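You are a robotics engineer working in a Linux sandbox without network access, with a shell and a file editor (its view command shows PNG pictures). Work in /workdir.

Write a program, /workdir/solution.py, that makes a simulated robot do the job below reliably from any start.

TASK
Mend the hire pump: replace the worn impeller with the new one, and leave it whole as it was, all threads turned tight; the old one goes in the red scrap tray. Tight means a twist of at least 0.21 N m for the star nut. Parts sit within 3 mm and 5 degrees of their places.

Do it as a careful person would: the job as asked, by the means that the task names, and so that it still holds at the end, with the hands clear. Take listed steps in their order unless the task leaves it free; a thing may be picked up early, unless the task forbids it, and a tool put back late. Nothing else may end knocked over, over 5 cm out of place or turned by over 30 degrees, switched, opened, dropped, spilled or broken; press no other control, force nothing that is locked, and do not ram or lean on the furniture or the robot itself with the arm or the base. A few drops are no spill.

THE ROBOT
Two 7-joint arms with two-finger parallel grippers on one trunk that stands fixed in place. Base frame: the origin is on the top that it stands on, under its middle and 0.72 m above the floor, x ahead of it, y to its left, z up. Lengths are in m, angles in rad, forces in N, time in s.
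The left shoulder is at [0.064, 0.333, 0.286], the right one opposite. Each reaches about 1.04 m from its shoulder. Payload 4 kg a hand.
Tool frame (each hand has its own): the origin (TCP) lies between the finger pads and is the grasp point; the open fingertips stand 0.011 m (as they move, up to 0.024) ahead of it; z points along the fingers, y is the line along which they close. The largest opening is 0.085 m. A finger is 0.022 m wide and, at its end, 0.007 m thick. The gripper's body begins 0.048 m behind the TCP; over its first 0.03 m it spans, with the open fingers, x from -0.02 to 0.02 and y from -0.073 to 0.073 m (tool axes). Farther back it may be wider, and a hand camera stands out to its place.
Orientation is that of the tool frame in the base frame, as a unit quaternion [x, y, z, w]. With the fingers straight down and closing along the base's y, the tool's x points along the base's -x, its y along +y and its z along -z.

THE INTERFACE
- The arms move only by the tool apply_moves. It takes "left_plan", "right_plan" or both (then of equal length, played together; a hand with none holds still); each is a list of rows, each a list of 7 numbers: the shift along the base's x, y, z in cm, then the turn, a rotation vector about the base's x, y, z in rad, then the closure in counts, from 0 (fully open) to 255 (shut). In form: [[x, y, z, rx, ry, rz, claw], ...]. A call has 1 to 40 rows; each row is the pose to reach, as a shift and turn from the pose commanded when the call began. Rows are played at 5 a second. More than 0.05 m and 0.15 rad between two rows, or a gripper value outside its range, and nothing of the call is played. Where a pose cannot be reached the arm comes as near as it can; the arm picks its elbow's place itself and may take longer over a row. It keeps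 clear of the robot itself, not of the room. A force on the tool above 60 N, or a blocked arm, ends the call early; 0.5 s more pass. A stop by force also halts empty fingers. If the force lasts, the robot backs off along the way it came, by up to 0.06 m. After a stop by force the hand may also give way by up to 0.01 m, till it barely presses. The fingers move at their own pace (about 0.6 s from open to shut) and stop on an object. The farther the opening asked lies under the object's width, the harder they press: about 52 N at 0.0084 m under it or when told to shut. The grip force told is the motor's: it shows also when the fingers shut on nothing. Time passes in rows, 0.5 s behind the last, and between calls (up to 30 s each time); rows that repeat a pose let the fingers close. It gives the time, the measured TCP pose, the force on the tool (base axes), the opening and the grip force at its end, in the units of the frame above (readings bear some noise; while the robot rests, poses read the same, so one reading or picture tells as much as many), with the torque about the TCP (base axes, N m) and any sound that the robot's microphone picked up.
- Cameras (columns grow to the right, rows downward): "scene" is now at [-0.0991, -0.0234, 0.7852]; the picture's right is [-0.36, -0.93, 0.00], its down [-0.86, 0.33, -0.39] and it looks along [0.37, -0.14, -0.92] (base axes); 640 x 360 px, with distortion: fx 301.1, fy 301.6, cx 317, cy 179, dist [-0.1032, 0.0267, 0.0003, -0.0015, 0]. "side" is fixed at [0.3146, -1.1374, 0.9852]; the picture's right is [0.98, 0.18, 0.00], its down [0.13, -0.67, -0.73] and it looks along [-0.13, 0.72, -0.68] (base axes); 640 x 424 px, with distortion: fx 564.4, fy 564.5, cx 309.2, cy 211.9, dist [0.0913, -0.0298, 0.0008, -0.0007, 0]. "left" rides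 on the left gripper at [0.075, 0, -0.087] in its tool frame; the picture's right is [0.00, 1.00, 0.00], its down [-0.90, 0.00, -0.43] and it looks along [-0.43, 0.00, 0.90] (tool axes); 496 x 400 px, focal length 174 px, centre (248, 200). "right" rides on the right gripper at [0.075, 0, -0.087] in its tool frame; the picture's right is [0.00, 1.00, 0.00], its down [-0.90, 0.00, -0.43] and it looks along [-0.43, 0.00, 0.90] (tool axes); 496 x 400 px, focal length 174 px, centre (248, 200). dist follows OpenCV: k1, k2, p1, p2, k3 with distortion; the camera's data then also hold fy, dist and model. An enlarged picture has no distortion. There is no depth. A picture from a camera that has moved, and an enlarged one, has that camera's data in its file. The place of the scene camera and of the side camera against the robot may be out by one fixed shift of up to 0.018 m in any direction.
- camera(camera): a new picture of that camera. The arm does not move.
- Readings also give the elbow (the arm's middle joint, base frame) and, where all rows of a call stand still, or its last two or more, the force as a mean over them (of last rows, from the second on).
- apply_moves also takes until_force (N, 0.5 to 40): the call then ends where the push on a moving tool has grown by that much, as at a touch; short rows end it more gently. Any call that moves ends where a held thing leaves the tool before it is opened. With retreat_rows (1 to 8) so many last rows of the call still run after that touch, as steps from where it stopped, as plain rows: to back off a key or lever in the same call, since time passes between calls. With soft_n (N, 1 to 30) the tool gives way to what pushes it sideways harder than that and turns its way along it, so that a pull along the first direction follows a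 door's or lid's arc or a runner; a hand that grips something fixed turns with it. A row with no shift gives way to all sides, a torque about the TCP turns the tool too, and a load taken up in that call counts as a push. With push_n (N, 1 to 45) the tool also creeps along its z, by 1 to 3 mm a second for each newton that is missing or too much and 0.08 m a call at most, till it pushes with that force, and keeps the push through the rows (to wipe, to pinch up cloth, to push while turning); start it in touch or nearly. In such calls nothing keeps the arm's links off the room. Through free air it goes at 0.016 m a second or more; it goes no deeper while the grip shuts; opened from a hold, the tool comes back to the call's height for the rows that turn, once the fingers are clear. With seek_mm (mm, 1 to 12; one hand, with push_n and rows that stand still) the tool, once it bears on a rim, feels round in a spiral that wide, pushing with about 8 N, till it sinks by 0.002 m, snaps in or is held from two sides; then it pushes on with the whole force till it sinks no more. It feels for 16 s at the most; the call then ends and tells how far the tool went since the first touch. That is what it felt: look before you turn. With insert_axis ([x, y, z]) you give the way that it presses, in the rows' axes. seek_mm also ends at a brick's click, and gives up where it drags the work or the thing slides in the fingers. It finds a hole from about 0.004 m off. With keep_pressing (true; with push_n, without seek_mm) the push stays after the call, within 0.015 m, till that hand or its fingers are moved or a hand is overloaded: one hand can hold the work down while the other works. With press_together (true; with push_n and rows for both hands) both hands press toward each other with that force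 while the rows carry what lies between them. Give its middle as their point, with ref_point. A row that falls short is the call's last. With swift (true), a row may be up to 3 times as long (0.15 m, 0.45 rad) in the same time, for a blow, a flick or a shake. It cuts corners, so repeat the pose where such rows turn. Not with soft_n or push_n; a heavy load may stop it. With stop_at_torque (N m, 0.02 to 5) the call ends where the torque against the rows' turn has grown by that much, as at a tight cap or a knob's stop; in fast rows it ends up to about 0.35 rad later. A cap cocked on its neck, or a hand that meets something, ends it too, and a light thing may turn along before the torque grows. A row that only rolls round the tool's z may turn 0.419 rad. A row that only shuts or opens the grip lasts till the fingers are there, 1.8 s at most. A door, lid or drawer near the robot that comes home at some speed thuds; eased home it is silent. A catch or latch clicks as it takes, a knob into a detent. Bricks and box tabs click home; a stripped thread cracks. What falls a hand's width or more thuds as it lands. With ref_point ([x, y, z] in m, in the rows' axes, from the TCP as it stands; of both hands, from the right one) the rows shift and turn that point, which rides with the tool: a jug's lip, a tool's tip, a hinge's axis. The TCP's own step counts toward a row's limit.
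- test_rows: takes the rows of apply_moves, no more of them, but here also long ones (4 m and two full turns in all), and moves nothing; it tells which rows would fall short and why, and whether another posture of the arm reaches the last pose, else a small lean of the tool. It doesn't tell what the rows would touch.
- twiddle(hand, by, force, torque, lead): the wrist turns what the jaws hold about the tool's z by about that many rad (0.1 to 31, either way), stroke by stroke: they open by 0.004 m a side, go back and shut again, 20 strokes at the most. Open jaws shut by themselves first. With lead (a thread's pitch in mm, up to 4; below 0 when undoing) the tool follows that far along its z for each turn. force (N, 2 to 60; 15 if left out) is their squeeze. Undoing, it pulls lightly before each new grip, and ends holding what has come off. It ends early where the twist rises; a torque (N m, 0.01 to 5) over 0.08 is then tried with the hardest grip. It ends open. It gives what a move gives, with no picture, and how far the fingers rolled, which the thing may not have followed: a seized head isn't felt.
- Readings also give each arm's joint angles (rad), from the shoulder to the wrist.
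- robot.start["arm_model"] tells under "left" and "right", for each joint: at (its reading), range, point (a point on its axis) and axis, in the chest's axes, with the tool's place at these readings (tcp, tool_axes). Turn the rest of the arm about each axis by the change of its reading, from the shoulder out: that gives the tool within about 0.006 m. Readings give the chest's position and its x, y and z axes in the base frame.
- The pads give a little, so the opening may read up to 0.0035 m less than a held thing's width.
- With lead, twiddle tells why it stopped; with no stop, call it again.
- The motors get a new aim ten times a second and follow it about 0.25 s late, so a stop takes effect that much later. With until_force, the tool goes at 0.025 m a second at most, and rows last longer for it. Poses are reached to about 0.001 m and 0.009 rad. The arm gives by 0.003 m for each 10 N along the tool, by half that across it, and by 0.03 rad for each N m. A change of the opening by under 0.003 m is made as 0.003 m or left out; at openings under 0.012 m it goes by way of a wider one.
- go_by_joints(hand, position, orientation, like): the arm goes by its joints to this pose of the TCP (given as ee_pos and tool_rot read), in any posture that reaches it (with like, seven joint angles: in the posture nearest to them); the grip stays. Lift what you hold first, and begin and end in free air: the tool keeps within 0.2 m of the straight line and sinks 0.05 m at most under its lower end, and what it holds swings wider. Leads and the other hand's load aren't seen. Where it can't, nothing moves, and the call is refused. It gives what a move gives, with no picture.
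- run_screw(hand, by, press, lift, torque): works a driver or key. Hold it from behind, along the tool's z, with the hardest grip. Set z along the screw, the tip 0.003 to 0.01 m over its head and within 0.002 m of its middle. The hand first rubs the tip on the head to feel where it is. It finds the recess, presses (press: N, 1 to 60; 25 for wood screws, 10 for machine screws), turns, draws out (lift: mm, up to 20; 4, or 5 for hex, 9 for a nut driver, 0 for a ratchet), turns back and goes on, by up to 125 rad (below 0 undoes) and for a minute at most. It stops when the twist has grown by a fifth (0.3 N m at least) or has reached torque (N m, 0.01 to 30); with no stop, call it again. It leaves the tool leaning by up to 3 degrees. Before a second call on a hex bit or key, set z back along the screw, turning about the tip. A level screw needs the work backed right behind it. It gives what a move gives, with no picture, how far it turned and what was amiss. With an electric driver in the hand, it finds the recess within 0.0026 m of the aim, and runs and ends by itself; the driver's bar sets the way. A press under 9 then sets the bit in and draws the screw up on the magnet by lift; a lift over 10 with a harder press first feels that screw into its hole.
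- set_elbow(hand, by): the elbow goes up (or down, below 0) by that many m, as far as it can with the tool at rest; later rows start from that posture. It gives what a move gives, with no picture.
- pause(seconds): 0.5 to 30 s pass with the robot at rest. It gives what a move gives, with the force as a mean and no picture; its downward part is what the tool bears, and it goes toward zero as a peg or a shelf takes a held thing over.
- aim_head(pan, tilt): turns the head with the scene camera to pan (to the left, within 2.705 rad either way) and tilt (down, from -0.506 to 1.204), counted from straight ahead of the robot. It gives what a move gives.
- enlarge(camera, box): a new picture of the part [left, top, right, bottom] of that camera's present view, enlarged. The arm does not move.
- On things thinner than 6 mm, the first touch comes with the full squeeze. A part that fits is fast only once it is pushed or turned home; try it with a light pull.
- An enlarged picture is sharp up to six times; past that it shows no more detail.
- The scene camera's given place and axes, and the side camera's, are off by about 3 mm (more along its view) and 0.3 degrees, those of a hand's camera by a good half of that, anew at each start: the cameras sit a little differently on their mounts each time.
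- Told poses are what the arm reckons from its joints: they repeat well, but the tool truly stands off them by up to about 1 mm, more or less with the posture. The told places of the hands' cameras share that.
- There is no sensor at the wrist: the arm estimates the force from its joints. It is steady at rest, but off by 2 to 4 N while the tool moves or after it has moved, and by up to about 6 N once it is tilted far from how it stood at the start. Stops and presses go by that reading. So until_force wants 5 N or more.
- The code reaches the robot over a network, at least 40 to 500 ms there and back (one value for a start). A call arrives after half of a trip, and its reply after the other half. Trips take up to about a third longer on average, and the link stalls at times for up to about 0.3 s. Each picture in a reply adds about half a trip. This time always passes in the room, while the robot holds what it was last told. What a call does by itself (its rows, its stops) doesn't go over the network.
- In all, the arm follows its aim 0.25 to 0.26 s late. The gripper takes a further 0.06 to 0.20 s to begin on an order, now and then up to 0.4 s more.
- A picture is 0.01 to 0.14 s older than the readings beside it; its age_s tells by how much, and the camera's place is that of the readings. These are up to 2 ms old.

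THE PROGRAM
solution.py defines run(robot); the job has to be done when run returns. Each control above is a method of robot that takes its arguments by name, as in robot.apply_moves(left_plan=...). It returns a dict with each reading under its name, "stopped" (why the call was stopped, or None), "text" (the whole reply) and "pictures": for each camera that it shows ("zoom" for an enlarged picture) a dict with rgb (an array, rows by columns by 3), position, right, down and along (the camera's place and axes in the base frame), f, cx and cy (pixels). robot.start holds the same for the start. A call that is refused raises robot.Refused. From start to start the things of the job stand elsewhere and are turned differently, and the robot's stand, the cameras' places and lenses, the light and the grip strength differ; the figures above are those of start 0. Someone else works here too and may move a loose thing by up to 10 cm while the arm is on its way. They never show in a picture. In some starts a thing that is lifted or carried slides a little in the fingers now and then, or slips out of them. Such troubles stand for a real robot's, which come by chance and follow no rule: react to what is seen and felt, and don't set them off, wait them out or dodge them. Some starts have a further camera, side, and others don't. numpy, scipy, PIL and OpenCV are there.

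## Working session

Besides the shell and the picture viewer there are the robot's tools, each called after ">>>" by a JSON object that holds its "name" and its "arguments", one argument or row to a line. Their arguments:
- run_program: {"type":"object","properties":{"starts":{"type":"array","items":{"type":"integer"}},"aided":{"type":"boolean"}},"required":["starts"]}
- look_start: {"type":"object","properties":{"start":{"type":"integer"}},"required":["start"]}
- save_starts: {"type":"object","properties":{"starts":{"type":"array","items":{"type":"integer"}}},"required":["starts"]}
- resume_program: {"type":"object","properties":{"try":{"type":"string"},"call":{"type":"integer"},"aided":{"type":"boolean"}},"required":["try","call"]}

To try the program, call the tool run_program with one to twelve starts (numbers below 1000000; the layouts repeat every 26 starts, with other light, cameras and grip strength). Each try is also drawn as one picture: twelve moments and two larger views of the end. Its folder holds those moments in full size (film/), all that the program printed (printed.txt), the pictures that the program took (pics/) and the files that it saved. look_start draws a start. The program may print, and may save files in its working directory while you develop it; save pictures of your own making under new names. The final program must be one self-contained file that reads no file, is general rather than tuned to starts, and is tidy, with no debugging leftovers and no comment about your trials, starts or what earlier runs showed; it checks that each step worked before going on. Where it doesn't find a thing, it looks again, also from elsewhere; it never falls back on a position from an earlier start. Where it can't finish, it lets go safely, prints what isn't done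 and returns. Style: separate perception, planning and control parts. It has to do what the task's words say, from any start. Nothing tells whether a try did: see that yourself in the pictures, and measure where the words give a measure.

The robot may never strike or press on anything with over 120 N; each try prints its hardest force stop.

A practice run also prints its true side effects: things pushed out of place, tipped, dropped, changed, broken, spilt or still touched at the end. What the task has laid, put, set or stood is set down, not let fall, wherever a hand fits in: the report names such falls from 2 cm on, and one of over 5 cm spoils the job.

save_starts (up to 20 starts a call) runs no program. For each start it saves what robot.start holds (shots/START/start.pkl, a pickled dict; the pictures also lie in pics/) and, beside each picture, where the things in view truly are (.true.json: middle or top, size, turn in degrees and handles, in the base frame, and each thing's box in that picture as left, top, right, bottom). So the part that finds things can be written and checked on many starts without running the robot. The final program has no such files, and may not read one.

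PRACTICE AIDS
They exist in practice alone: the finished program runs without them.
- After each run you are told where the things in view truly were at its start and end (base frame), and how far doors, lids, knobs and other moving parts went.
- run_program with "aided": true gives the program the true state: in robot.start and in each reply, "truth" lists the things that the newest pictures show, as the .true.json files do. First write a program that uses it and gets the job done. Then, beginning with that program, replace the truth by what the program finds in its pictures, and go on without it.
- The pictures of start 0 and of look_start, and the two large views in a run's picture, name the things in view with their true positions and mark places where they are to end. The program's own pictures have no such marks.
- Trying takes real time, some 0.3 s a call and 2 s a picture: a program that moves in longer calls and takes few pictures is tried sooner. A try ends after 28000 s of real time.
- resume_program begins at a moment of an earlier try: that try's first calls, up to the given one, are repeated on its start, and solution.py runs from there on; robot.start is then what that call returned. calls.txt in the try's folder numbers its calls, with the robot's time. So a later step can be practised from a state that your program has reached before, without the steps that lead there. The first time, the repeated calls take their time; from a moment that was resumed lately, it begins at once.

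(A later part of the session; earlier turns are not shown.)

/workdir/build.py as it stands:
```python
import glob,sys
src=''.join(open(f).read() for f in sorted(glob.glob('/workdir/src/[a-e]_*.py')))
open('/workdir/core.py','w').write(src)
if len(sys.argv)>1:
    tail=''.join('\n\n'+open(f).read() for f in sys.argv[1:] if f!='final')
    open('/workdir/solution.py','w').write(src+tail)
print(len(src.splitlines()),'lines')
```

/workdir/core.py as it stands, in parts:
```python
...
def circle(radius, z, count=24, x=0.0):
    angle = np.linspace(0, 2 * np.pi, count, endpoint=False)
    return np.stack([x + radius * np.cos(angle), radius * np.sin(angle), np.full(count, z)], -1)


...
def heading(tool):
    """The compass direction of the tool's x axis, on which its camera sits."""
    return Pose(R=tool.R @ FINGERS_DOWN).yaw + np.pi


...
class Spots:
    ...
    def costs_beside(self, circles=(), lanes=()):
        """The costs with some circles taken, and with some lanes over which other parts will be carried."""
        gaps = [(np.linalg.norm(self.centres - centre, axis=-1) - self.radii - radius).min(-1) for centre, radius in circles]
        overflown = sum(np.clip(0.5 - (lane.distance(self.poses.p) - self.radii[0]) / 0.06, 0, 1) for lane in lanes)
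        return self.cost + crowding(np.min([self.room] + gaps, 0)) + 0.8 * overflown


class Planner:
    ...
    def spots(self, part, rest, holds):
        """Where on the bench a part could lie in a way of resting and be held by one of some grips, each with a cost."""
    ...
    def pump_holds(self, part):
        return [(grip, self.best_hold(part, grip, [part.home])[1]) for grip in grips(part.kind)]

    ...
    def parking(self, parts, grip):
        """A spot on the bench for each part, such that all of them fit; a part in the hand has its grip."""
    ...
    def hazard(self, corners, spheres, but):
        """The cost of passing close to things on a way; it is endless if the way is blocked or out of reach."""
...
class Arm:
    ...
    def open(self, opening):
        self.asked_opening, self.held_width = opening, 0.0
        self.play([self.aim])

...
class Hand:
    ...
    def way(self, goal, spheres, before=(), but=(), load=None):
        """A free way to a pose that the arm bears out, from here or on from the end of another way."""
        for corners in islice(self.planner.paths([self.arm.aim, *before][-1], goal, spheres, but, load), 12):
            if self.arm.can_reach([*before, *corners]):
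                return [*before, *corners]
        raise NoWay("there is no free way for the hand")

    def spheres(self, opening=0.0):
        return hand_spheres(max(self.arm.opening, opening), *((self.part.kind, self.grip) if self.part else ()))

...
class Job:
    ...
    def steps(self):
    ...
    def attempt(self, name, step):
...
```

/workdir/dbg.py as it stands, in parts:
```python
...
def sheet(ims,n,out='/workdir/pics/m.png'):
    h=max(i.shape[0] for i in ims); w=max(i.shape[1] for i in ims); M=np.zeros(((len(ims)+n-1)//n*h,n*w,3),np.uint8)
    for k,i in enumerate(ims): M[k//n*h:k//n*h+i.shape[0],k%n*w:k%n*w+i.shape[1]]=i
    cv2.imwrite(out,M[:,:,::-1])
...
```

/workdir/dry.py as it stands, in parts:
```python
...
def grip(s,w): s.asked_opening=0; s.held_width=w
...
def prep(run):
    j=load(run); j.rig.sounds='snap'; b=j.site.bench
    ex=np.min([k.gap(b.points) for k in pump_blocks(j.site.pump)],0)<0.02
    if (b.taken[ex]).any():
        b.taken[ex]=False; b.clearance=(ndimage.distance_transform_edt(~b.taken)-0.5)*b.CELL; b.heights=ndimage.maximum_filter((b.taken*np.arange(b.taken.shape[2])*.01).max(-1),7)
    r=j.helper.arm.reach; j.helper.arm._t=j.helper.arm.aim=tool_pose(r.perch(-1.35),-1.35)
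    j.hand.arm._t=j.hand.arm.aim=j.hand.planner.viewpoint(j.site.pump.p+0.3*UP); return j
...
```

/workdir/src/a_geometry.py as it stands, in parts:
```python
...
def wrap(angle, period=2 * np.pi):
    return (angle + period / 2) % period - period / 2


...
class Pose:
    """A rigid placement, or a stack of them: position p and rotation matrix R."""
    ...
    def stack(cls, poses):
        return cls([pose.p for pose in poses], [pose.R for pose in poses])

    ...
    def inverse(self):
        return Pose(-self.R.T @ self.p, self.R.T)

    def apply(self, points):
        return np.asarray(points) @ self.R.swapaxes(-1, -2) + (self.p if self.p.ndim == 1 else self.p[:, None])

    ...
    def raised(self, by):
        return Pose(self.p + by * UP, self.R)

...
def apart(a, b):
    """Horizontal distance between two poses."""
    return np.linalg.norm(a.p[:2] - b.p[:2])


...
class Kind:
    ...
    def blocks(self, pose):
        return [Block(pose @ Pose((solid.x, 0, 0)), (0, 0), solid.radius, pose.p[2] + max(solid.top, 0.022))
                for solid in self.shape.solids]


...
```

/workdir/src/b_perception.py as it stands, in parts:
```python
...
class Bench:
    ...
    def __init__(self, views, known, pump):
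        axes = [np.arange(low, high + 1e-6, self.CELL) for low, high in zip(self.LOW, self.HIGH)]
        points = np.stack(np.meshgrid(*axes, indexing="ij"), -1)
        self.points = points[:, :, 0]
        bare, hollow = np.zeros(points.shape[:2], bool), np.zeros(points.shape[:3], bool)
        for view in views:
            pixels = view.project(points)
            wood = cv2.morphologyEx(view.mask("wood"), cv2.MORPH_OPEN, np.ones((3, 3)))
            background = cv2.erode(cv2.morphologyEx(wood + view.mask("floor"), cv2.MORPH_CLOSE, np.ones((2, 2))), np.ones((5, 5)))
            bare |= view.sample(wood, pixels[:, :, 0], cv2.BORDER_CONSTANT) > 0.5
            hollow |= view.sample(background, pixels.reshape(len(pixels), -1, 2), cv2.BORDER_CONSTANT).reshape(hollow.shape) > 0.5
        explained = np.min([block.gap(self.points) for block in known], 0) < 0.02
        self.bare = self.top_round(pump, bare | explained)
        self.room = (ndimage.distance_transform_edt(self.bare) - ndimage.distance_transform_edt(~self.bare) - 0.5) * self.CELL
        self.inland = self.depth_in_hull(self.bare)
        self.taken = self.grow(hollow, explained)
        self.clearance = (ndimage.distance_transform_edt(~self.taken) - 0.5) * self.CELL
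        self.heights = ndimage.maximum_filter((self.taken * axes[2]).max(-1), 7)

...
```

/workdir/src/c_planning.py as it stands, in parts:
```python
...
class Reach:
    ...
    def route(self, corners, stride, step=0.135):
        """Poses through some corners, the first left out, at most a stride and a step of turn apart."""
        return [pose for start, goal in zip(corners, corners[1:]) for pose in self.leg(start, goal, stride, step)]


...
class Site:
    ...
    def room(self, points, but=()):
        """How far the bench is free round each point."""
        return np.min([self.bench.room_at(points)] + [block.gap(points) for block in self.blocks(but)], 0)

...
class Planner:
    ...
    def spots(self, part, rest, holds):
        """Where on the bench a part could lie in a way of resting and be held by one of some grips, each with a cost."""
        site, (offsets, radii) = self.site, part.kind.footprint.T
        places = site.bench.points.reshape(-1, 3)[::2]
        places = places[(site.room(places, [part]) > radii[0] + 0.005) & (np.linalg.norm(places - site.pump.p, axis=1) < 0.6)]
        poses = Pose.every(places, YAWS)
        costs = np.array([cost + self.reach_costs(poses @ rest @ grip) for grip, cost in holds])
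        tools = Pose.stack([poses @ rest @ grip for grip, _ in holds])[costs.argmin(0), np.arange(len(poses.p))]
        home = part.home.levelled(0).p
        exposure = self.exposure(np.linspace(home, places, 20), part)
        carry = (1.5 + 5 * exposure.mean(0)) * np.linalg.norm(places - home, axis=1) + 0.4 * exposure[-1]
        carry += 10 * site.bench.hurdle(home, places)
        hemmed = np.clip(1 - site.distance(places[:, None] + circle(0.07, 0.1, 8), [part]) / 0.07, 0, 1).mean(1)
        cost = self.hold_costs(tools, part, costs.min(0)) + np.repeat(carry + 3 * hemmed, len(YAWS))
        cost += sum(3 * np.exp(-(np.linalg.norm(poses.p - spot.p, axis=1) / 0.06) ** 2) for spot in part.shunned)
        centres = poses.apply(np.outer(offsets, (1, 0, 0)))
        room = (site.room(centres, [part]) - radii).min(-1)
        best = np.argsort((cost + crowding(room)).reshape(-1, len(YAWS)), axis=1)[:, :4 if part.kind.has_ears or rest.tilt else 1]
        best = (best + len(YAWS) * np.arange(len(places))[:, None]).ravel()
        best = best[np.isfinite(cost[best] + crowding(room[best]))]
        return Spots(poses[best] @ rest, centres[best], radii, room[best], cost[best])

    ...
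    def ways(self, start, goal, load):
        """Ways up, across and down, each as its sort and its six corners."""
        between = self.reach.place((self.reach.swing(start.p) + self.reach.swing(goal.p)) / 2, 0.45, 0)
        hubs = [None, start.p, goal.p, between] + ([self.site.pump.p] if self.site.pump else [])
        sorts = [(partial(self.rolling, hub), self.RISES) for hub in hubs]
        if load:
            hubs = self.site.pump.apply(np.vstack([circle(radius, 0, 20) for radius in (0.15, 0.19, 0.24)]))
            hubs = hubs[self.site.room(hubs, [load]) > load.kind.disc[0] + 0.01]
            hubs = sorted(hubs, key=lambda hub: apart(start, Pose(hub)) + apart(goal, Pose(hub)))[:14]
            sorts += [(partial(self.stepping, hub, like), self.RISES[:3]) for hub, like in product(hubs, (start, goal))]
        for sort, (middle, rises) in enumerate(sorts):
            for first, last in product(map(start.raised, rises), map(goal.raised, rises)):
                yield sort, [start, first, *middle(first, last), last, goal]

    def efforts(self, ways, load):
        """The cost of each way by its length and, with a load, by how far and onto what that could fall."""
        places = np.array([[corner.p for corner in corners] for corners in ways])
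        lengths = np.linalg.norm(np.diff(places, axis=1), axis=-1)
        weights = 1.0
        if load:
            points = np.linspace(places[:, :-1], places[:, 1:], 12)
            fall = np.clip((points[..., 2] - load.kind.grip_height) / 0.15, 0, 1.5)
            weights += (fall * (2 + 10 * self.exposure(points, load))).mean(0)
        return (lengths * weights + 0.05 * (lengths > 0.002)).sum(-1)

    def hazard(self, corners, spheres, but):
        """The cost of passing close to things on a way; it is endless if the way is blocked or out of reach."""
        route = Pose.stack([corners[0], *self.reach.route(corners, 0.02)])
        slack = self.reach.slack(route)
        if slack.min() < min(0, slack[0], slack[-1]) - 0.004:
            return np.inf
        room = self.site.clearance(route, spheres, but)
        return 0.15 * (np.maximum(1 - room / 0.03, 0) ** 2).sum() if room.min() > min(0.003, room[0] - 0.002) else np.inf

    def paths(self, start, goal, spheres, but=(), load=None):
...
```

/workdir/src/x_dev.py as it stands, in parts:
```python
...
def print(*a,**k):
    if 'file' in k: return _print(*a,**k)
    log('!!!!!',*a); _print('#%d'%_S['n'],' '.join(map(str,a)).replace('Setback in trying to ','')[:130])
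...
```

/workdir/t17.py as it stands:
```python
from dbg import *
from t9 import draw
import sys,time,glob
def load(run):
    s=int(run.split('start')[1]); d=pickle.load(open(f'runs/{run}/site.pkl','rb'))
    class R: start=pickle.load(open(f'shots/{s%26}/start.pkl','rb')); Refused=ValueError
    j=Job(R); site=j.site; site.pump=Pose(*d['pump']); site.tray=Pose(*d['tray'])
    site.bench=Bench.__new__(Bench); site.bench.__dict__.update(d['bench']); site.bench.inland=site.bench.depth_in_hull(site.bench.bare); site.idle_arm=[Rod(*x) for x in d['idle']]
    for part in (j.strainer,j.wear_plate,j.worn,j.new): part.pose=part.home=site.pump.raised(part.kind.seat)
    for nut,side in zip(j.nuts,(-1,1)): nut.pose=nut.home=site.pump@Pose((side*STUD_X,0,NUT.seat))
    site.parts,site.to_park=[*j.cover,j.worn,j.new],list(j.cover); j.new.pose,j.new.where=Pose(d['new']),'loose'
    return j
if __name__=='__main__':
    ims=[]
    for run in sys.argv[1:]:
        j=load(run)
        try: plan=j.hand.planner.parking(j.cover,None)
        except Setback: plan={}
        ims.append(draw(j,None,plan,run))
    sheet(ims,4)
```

```bash
cd /workdir && python3 - <<'E'
p='src/c_planning.py'; s=open(p).read()
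s=s.replace("self.reach.route(corners, 0.02)])","self.reach.route(corners, 0.01)])")
s=s.replace('''        return 0.15 * (np.maximum(1 - room / 0.03, 0) ** 2).sum() if room.min() > min(0.003, room[0] - 0.002) else np.inf
''','''        if room.min() < min(0.003, room[0] - 0.002):
            return np.inf
        return (0.075 * np.maximum(1 - room / 0.03, 0) ** 2 + 4 * np.maximum(1 - room / 0.011, 0)).sum()
''')
open(p,'w').write(s)
E
python3 build.py; timeout 578 python3 t25.py | sed 's/new im/I/g;s/star n/n/g;s/strain/S/g;s/wear p/W/g;s/worn i/O/g'
```

```text
1928 lines
024_start0 24 hand 11 I 12 n 9 S 12 W 12 O 12 zI 170 zn 225 zS 170 zW 175 zO 170 []
024_start1 26 hand 9 I 12 n 9 S 12 W 12 O 12 zI 175 zn 225 zS 170 zW 170 zO 170 []
024_start2 23 hand 12 I 12 n 9 S 12 W 12 O 12 zI 175 zn 225 zS 170 zW 175 zO 170 []
025_start3 24 hand 16 I 12 n 9 S 12 W 12 O 12 zI 170 zn 225 zS 175 zW 170 zO 170 []
029_start4 27 hand 12 I 12 n 9 S 12 W 12 O 12 zI 170 zn 225 zS 170 zW 175 zO 170 []
029_start5 24 hand 12 I 12 n 9 S 12 W 12 O 12 zI 170 zn 225 zS 170 zW 175 zO 170 []
021_start6 27 hand 11 I 12 n 9 S 12 W 12 O 12 zI 170 zn 225 zS 170 zW 175 zO 170 []
024_start7 25 hand 16 I 12 n 9 S 12 W 12 O 13 zI 170 zn 225 zS 175 zW 170 zO 230 []
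024_start8 26 hand 16 I 12 n 9 S 12 W 12 O 14 zI 170 zn 225 zS 170 zW 170 zO 230 []
025_start9 34 hand 11 I 12 n 9 S 12 W 12 O 12 zI 170 zn 225 zS 170 zW 170 zO 170 []
026_start10 30 hand 16 I 12 n 9 S 12 W 12 O 12 zI 175 zn 200 zS 175 zW 175 zO 170 []
029_start11 25 hand 14 I 12 n 9 S 12 W 12 O 13 zI 175 zn 200 zS 170 zW 175 zO 230 []
024_start12 29 hand 16 I 12 n 9 S 12 W 12 O 12 zI 175 zn 200 zS 170 zW 175 zO 170 []
029_start13 27 hand 16 I 12 n 9 S 12 W 12 O 14 zI 170 zn 175 zS 170 zW 170 zO 230 []
029_start14 27 hand 16 I 12 n 9 S 12 W 12 O 13 zI 170 zn 200 zS 170 zW 170 zO 230 []
024_start15 37 hand 16 I 12 n 9 S 12 W 12 O 12 zI 175 zn 200 zS 170 zW 170 zO 170 []
029_start16 26 hand 11 I 12 n 9 S 12 W 12 O 13 zI 175 zn 200 zS 175 zW 175 zO 230 []
024_start17 48 hand 16 I 12 n 9 S 12 W 10 O 12 zI 170 zn 200 zS 175 zW 310 zO 170 []
024_start18 38 hand 16 I 12 n 9 S 12 W 12 O 12 zI 175 zn 200 zS 170 zW 175 zO 170 []
029_start19 35 hand 16 I 12 n 9 S 12 W 12 O 13 zI 170 zn 225 zS 170 zW 175 zO 230 []
029_start20 30 hand 16 I 12 n 9 S 12 W 12 O 13 zI 170 zn 225 zS 170 zW 175 zO 230 []
029_start21 39 hand 16 I 12 n 9 S 12 W 12 O 13 zI 170 zn 225 zS 200 zW 175 zO 230 []
029_start22 29 hand 16 I 12 n 9 S 12 W 12 O 13 zI 175 zn 200 zS 200 zW 175 zO 230 []
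029_start23 42 hand 15 I 12 n 9 S 12 W 12 O 16 zI 175 zn 225 zS 170 zW 170 zO 200 []
029_start24 37 hand 16 I 12 n 9 S 12 W 12 O 13 zI 170 zn 225 zS 170 zW 175 zO 230 []
024_start25 30 hand 12 I 12 n 9 S 12 W 12 O 12 zI 200 zn 200 zS 170 zW 175 zO 170 []
```

```bash
cd /workdir && python3 - <<'E'
p='src/c_planning.py'; s=open(p).read()
old=s[s.index("        sorts = [(partial(self.rolling, hub), self.RISES) for hub in hubs]"):s.index("    def efforts(self")]
new='''        step = goal.p[2] - start.p[2]
        level = [(max(step, 0) + rise, max(-step, 0) + rise) for rise in (0, 0.015, 0.03, 0.045, 0.07)]
        sorts = [(partial(self.rolling, hub), [*level, *product(self.RISES, repeat=2)]) for hub in hubs]
        if load:
            hubs = self.site.pump.apply(np.vstack([circle(radius, 0, 20) for radius in (0.15, 0.19, 0.24)]))
            hubs = hubs[self.site.room(hubs, [load]) > load.kind.disc[0] + 0.01]
            hubs = sorted(hubs, key=lambda hub: apart(start, Pose(hub)) + apart(goal, Pose(hub)))[:14]
            low = list(product(self.RISES[:3], repeat=2))
            sorts += [(partial(self.stepping, hub, like), low) for hub, like in product(hubs, (start, goal))]
        for sort, (middle, rises) in enumerate(sorts):
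            for up, down in rises:
                first, last = start.raised(up), goal.raised(down)
                yield sort, [start, first, *middle(first, last), last, goal]

'''
s=s.replace(old,new)
open(p,'w').write(s)
E
python3 build.py; timeout 300 python3 t25.py 024_start0 024_start7 024_start17 029_start23 029_start22 024_start25 | sed 's/new im/I/g;s/star n/n/g;s/strain/S/g;s/wear p/W/g;s/worn i/O/g'; timeout 250 python3 t20.py 024_start0 024_start7 024_start17 029_start23 029_start22 024_start25 | tail -3
```

```text
1932 lines
024_start0 28 hand 11 I 12 n 9 S 12 W 12 O 12 zI 170 zn 225 zS 170 zW 175 zO 170 []
024_start7 31 hand 16 I 12 n 9 S 12 W 12 O 13 zI 170 zn 225 zS 170 zW 170 zO 230 []
024_start17 48 hand 16 I 12 n 9 S 12 W 10 O 12 zI 170 zn 200 zS 170 zW 310 zO 170 []
029_start23 42 hand 15 I 12 n 9 S 12 W 12 O 12 zI 175 zn 225 zS 170 zW 170 zO 170 []
029_start22 29 hand 16 I 12 n 9 S 12 W 12 O 13 zI 175 zn 200 zS 200 zW 175 zO 230 []
024_start25 30 hand 12 I 12 n 9 S 12 W 12 O 12 zI 200 zn 200 zS 170 zW 175 zO 170 []
024_start17 40 1238 []
029_start22 26 1207 []
024_start25 25 1301 []
```

View /workdir/pics/m.png

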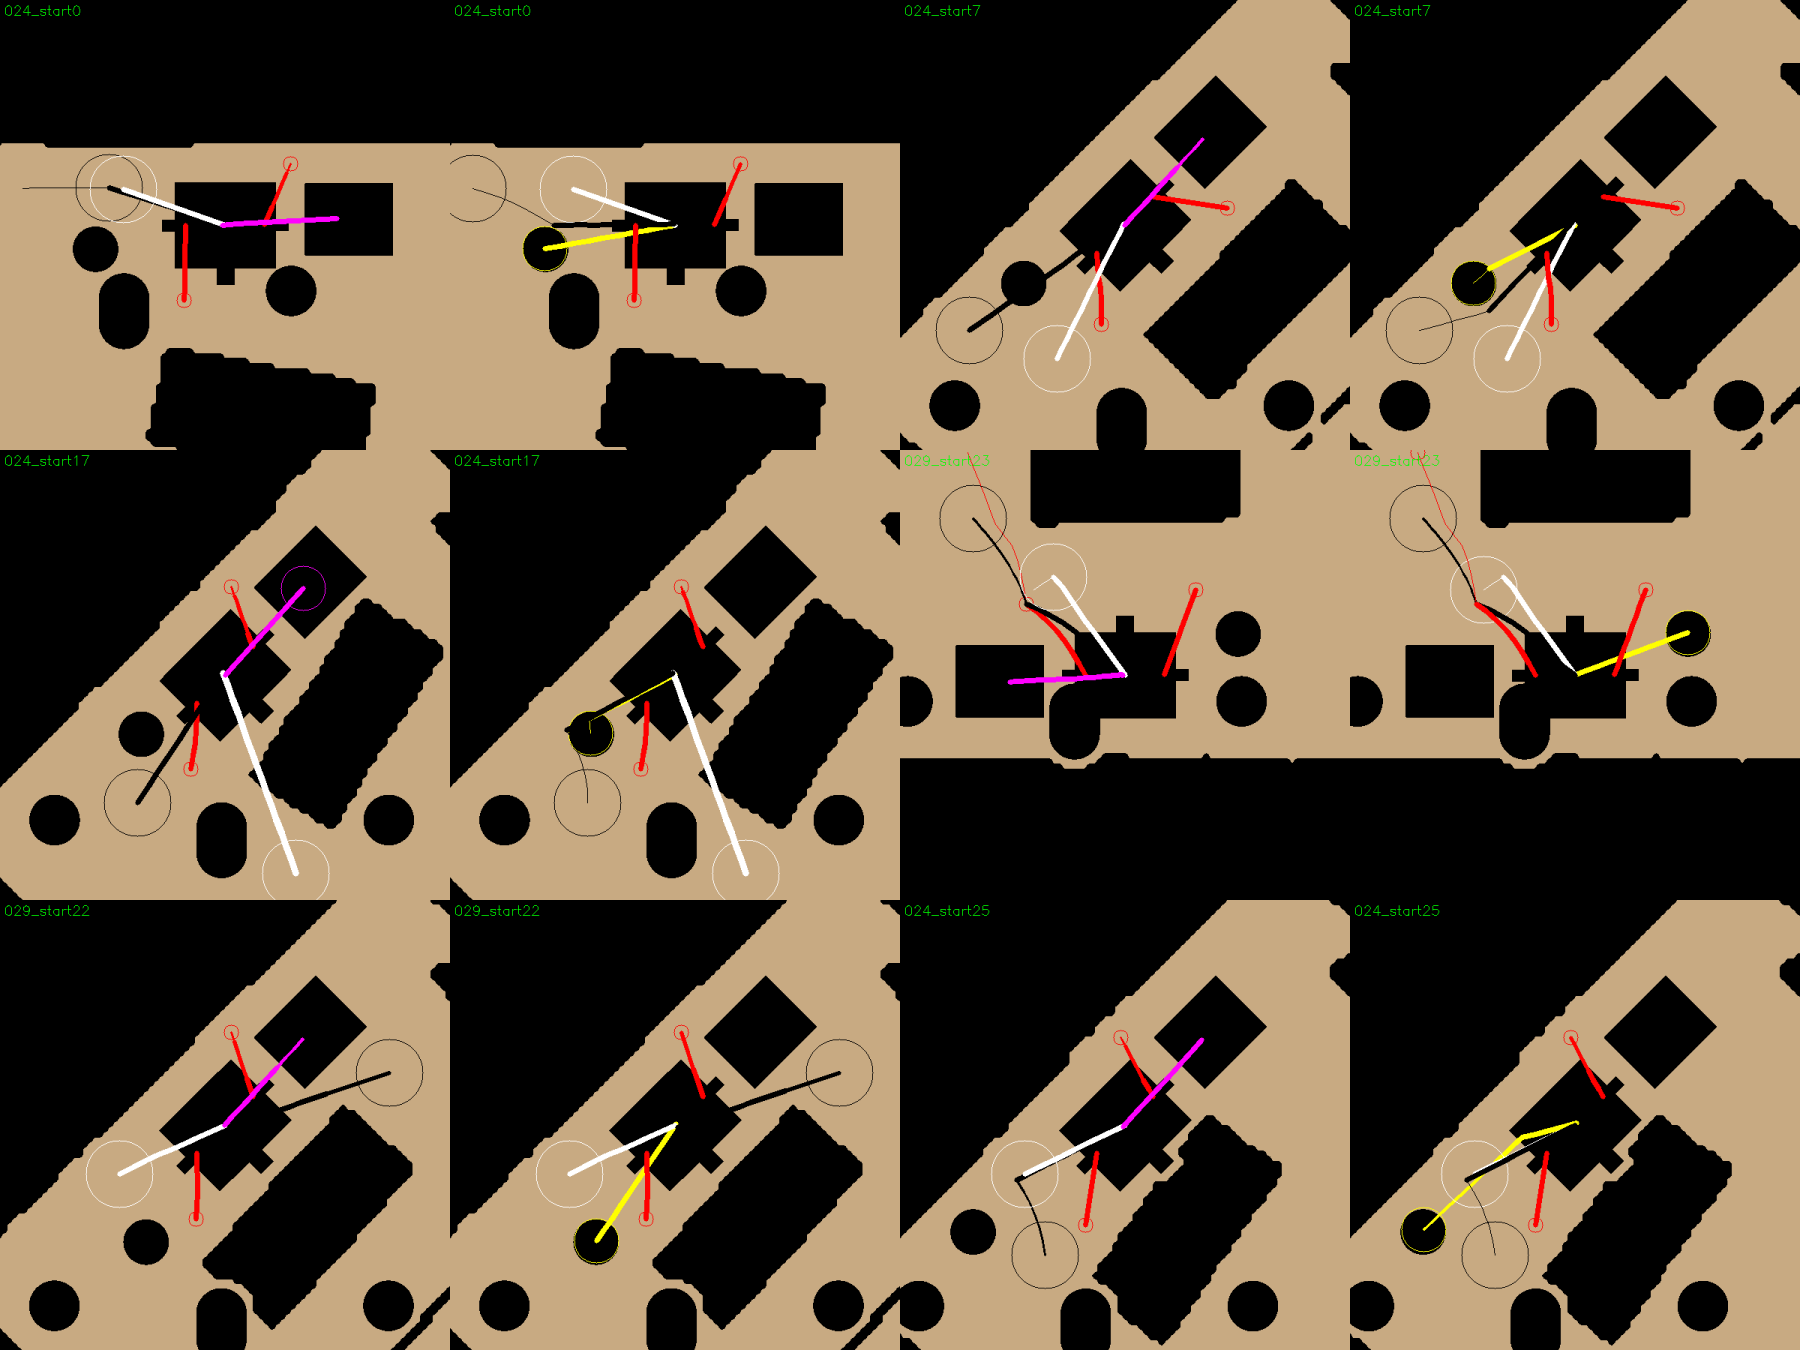

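```bash
cd /workdir && sed -i 's/self.heights = ndimage.maximum_filter((self.taken \* axes\[2\]).max(-1), 7)/self.heights = ndimage.maximum_filter((self.taken * axes[2]).max(-1), 11)/' src/b_perception.py && python3 build.py && sed -i 's/    if (b.taken\[ex\]).any():/    if True:/; s/.max(-1),7)/.max(-1),11)/' dry.py && cat > t26.py <<'E'
from dry import *
j=prep(sys.argv[1]); core.print=lambda *a:None
tr=H.travel
def travel(s,goal,opening=None):
    if s.part:
        c=[s.arm.aim]+s.way(goal,s.spheres(opening or 0.0),load=s.part)
        builtins.print(s.part.kind.name,*['(%.0f %.0f %.0f h%.0f)'%(*((x@s.grip.inverse()).p*1000),np.degrees(wrap(heading(x)))) for x in c],'%.2f %.2f'%(0,s.planner.hazard(c,s.spheres(),())))
    tr(s,goal,opening)
H.travel=travel
for name,step in j.steps()[2:]: j.attempt(name,step)
E
python3 t26.py 024_start0 & python3 t26.py 024_start17 > /tmp/o17; wait; cat /tmp/o17
```

```text
1932 lines
star nut (190 -278 170 h60) (190 -278 200 h60) (190 -278 200 h-9) (310 -330 65 h0) (310 -330 35 h0) 0.00 0.90
star nut (189 -122 170 h29) (40 -120 225 h11) (40 -120 225 h-120) (40 -120 35 h-120) 0.00 0.86
strainer (190 -200 170 h0) (261 28 170 h20) (261 28 35 h20) (260 200 35 h-30) 0.00 0.61
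wear plate (190 -200 170 h0) (260 0 175 h18) (260 0 175 h30) (260 0 35 h30) 0.00 0.39
worn impeller (190 -200 170 h-90) (201 -426 170 h-93) (202 -426 170 h-90) (202 -426 104 h-90) 0.00 0.52
worn impeller (202 -426 104 h-90) (202 -426 39 h-90) 0.00 0.01
new impeller (142 56 35 h15) (142 56 170 h15) (142 56 170 h-72) (190 -200 170 h-75) 0.00 0.56
wear plate (260 0 35 h30) (260 0 175 h30) (260 0 175 h18) (190 -200 170 h0) 0.00 0.38
strainer (260 200 35 h-30) (187 40 35 h10) (187 40 170 h10) (190 -200 170 h0) 0.00 0.57
star nut (310 -330 35 h0) (310 -330 65 h0) (190 -278 200 h-9) (190 -278 200 h60) (190 -278 170 h60) 0.00 0.90
star nut (40 -120 35 h-120) (40 -120 225 h-120) (40 -120 225 h11) (189 -122 170 h29) 0.00 0.86
star nut (401 -62 170 h54) (401 -62 200 h54) (520 -20 65 h-45) (520 -20 35 h-45) 0.00 0.89
star nut (290 48 170 h52) (290 48 175 h52) (290 48 175 h79) (160 60 175 h60) (160 60 35 h60) 0.00 0.94
strainer (346 -7 170 h45) (90 170 170 h-60) (90 170 35 h-60) 0.00 0.47
wear plate (346 -7 170 h-135) (346 -7 310 h-135) (169 -107 310 h-161) (171 -109 310 h-124) (-40 -140 285 h-150) (-40 -140 35 h-150) 0.00 0.38
worn impeller (346 -7 170 h-45) (517 -163 170 h-42) (517 -163 170 h-45) (517 -163 104 h-45) 0.00 0.44
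worn impeller (517 -163 104 h-45) (517 -163 39 h-45) 0.00 0.01
new impeller (229 159 35 h0) (257 162 35 h5) (257 162 170 h5) (346 -7 170 h-45) 0.00 0.42
wear plate (-40 -140 35 h-150) (-40 -140 285 h-150) (171 -109 310 h-124) (169 -107 310 h-161) (346 -7 310 h-135) (346 -7 170 h-135) 0.00 0.38
strainer (90 170 35 h-60) (232 208 35 h-16) (232 208 170 h-16) (346 -7 170 h45) 0.00 0.52
star nut (520 -20 35 h-45) (520 -20 65 h-45) (401 -62 200 h54) (401 -62 170 h54) 0.00 0.89
star nut (160 60 35 h60) (160 60 175 h60) (290 48 175 h79) (290 48 175 h52) (290 48 170 h52) 0.00 0.94
```

```bash
cd /workdir && sed -i 's/pose.p\[2\] + max(solid.top, 0.022))/pose.p[2] + max(solid.top, 0.018))/' src/a_geometry.py && python3 build.py && cat > t27.py <<'E'
from dry import *
j=prep(sys.argv[1]); P=j.hand.planner; site=j.site; ims=[]
c=site.pump.p; K=4.5; px=lambda q:(int(225-(q[1]-c[1])*100*K),int(225-(q[0]-c[0])*100*K))
for part in (j.wear_plate,j.strainer,j.nuts[0]):
    sp=P.spots(part,Pose(),P.pump_holds(part)); co=sp.costs_beside()
    yy,xx=np.mgrid[:450,:450]; Q=np.stack([c[0]+(225-yy)/K/100,c[1]+(225-xx)/K/100,0*xx],-1)
    im=np.zeros((450,450,3),np.uint8); im[site.room(Q)>0]=(200,170,130)
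    for i in np.argsort(-co): cv2.circle(im,px(sp.poses.p[i]),3,tuple(int(x) for x in cv2.applyColorMap(np.uint8([[np.clip((co[i]-2)/8,0,1)*255]]),cv2.COLORMAP_JET)[0,0][::-1]),-1)
    ims.append(im); print(part.kind.name,co.min(),sp.poses.p[co.argmin()])
sheet(ims,3)
print({p.kind.name+str(i):ps(x) for i,(p,x) in enumerate(P.parking(j.cover,None).items())})
E
python3 t27.py 024_start17
```

```text
1932 lines
wear plate 6.0766336478871485 [0.08 0.16 0.  ]
strainer 5.382488138481105 [0.09 0.17 0.  ]
star nut 3.6732594820748647 [0.16 0.06 0.  ]
{'wear plate0': '(190.0 -450.0 0.0 | yaw 180.0 tilt 0.0)', 'strainer1': '(90.0 170.0 0.0 | yaw 30.0 tilt 0.0)', 'star nut2': '(160.0 60.0 0.0 | yaw -30.0 tilt 0.0)', 'star nut3': '(520.0 -20.0 0.0 | yaw -150.0 tilt 0.0)'}
```

View /workdir/pics/m.png

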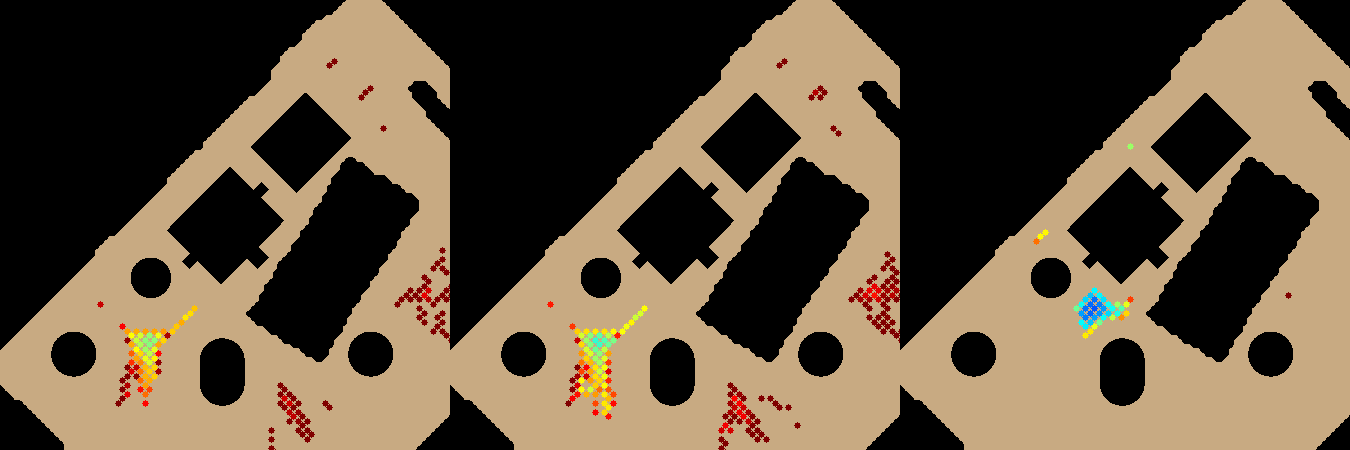

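```bash
cd /workdir && sed -i 's/carry += 10 \* site.bench.hurdle/carry += 25 * site.bench.hurdle/' src/c_planning.py && python3 build.py && timeout 578 python3 t25.py | sed 's/new im/I/g;s/star n/n/g;s/strain/S/g;s/wear p/W/g;s/worn i/O/g'
```

```text
1932 lines
024_start0 19 hand 11 I 12 n 12 S 12 W 12 O 12 zI 170 zn 200 zS 170 zW 175 zO 170 []
024_start1 20 hand 9 I 12 n 11 S 12 W 12 O 12 zI 175 zn 175 zS 170 zW 170 zO 170 []
024_start2 18 hand 12 I 12 n 12 S 12 W 12 O 12 zI 175 zn 200 zS 170 zW 175 zO 170 []
025_start3 17 hand 17 I 12 n 12 S 12 W 12 O 12 zI 170 zn 200 zS 175 zW 170 zO 170 []
029_start4 19 hand 12 I 12 n 11 S 12 W 12 O 12 zI 170 zn 175 zS 170 zW 170 zO 170 []
029_start5 18 hand 12 I 12 n 12 S 12 W 12 O 12 zI 170 zn 200 zS 170 zW 175 zO 170 []
021_start6 20 hand 11 I 12 n 12 S 12 W 12 O 12 zI 170 zn 200 zS 170 zW 175 zO 170 []
024_start7 17 hand 18 I 12 n 12 S 12 W 12 O 13 zI 170 zn 170 zS 170 zW 170 zO 230 []
024_start8 18 hand 18 I 12 n 12 S 12 W 12 O 14 zI 170 zn 200 zS 170 zW 170 zO 230 []
025_start9 21 hand 11 I 12 n 12 S 12 W 12 O 12 zI 170 zn 170 zS 170 zW 170 zO 170 []
026_start10 20 hand 12 I 12 n 12 S 12 W 12 O 12 zI 175 zn 170 zS 175 zW 175 zO 170 []
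029_start11 18 hand 14 I 12 n 12 S 12 W 12 O 13 zI 175 zn 200 zS 170 zW 175 zO 230 []
024_start12 19 hand 18 I 12 n 12 S 12 W 12 O 12 zI 170 zn 200 zS 170 zW 175 zO 170 []
029_start13 18 hand 18 I 12 n 12 S 12 W 12 O 14 zI 170 zn 200 zS 170 zW 170 zO 230 []
029_start14 18 hand 18 I 12 n 12 S 12 W 12 O 13 zI 170 zn 200 zS 170 zW 170 zO 230 []
024_start15 19 hand 17 I 12 n 12 S 12 W 12 O 12 zI 175 zn 170 zS 170 zW 170 zO 170 []
029_start16 18 hand 14 I 12 n 12 S 12 W 12 O 13 zI 175 zn 200 zS 170 zW 175 zO 230 []
024_start17 23 hand 18 I 12 n 11 S 7 W 12 O 12 zI 170 zn 200 zS 200 zW 175 zO 170 []
024_start18 23 hand 16 I 12 n 12 S 12 W 12 O 12 zI 175 zn 170 zS 170 zW 175 zO 170 []
029_start19 17 hand 19 I 12 n 12 S 12 W 12 O 13 zI 170 zn 170 zS 170 zW 175 zO 230 []
029_start20 16 hand 16 I 12 n 12 S 12 W 12 O 13 zI 170 zn 170 zS 170 zW 175 zO 230 []
029_start21 18 hand 11 I 12 n 12 S 12 W 12 O 13 zI 170 zn 170 zS 170 zW 175 zO 230 []
029_start22 18 hand 17 I 12 n 12 S 12 W 12 O 13 zI 170 zn 200 zS 170 zW 175 zO 230 []
029_start23 25 hand 11 I 12 n 12 S 12 W 12 O 12 zI 175 zn 170 zS 175 zW 170 zO 170 []
029_start24 18 hand 18 I 12 n 12 S 12 W 12 O 13 zI 170 zn 200 zS 170 zW 175 zO 230 []
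024_start25 20 hand 14 I 12 n 12 S 12 W 12 O 12 zI 200 zn 200 zS 170 zW 175 zO 170 []
```

```bash
cd /workdir && python3 build.py src/x_dev.py && python3 -c "import ast;ast.parse(open('solution.py').read())"
```

```text
1932 lines
```

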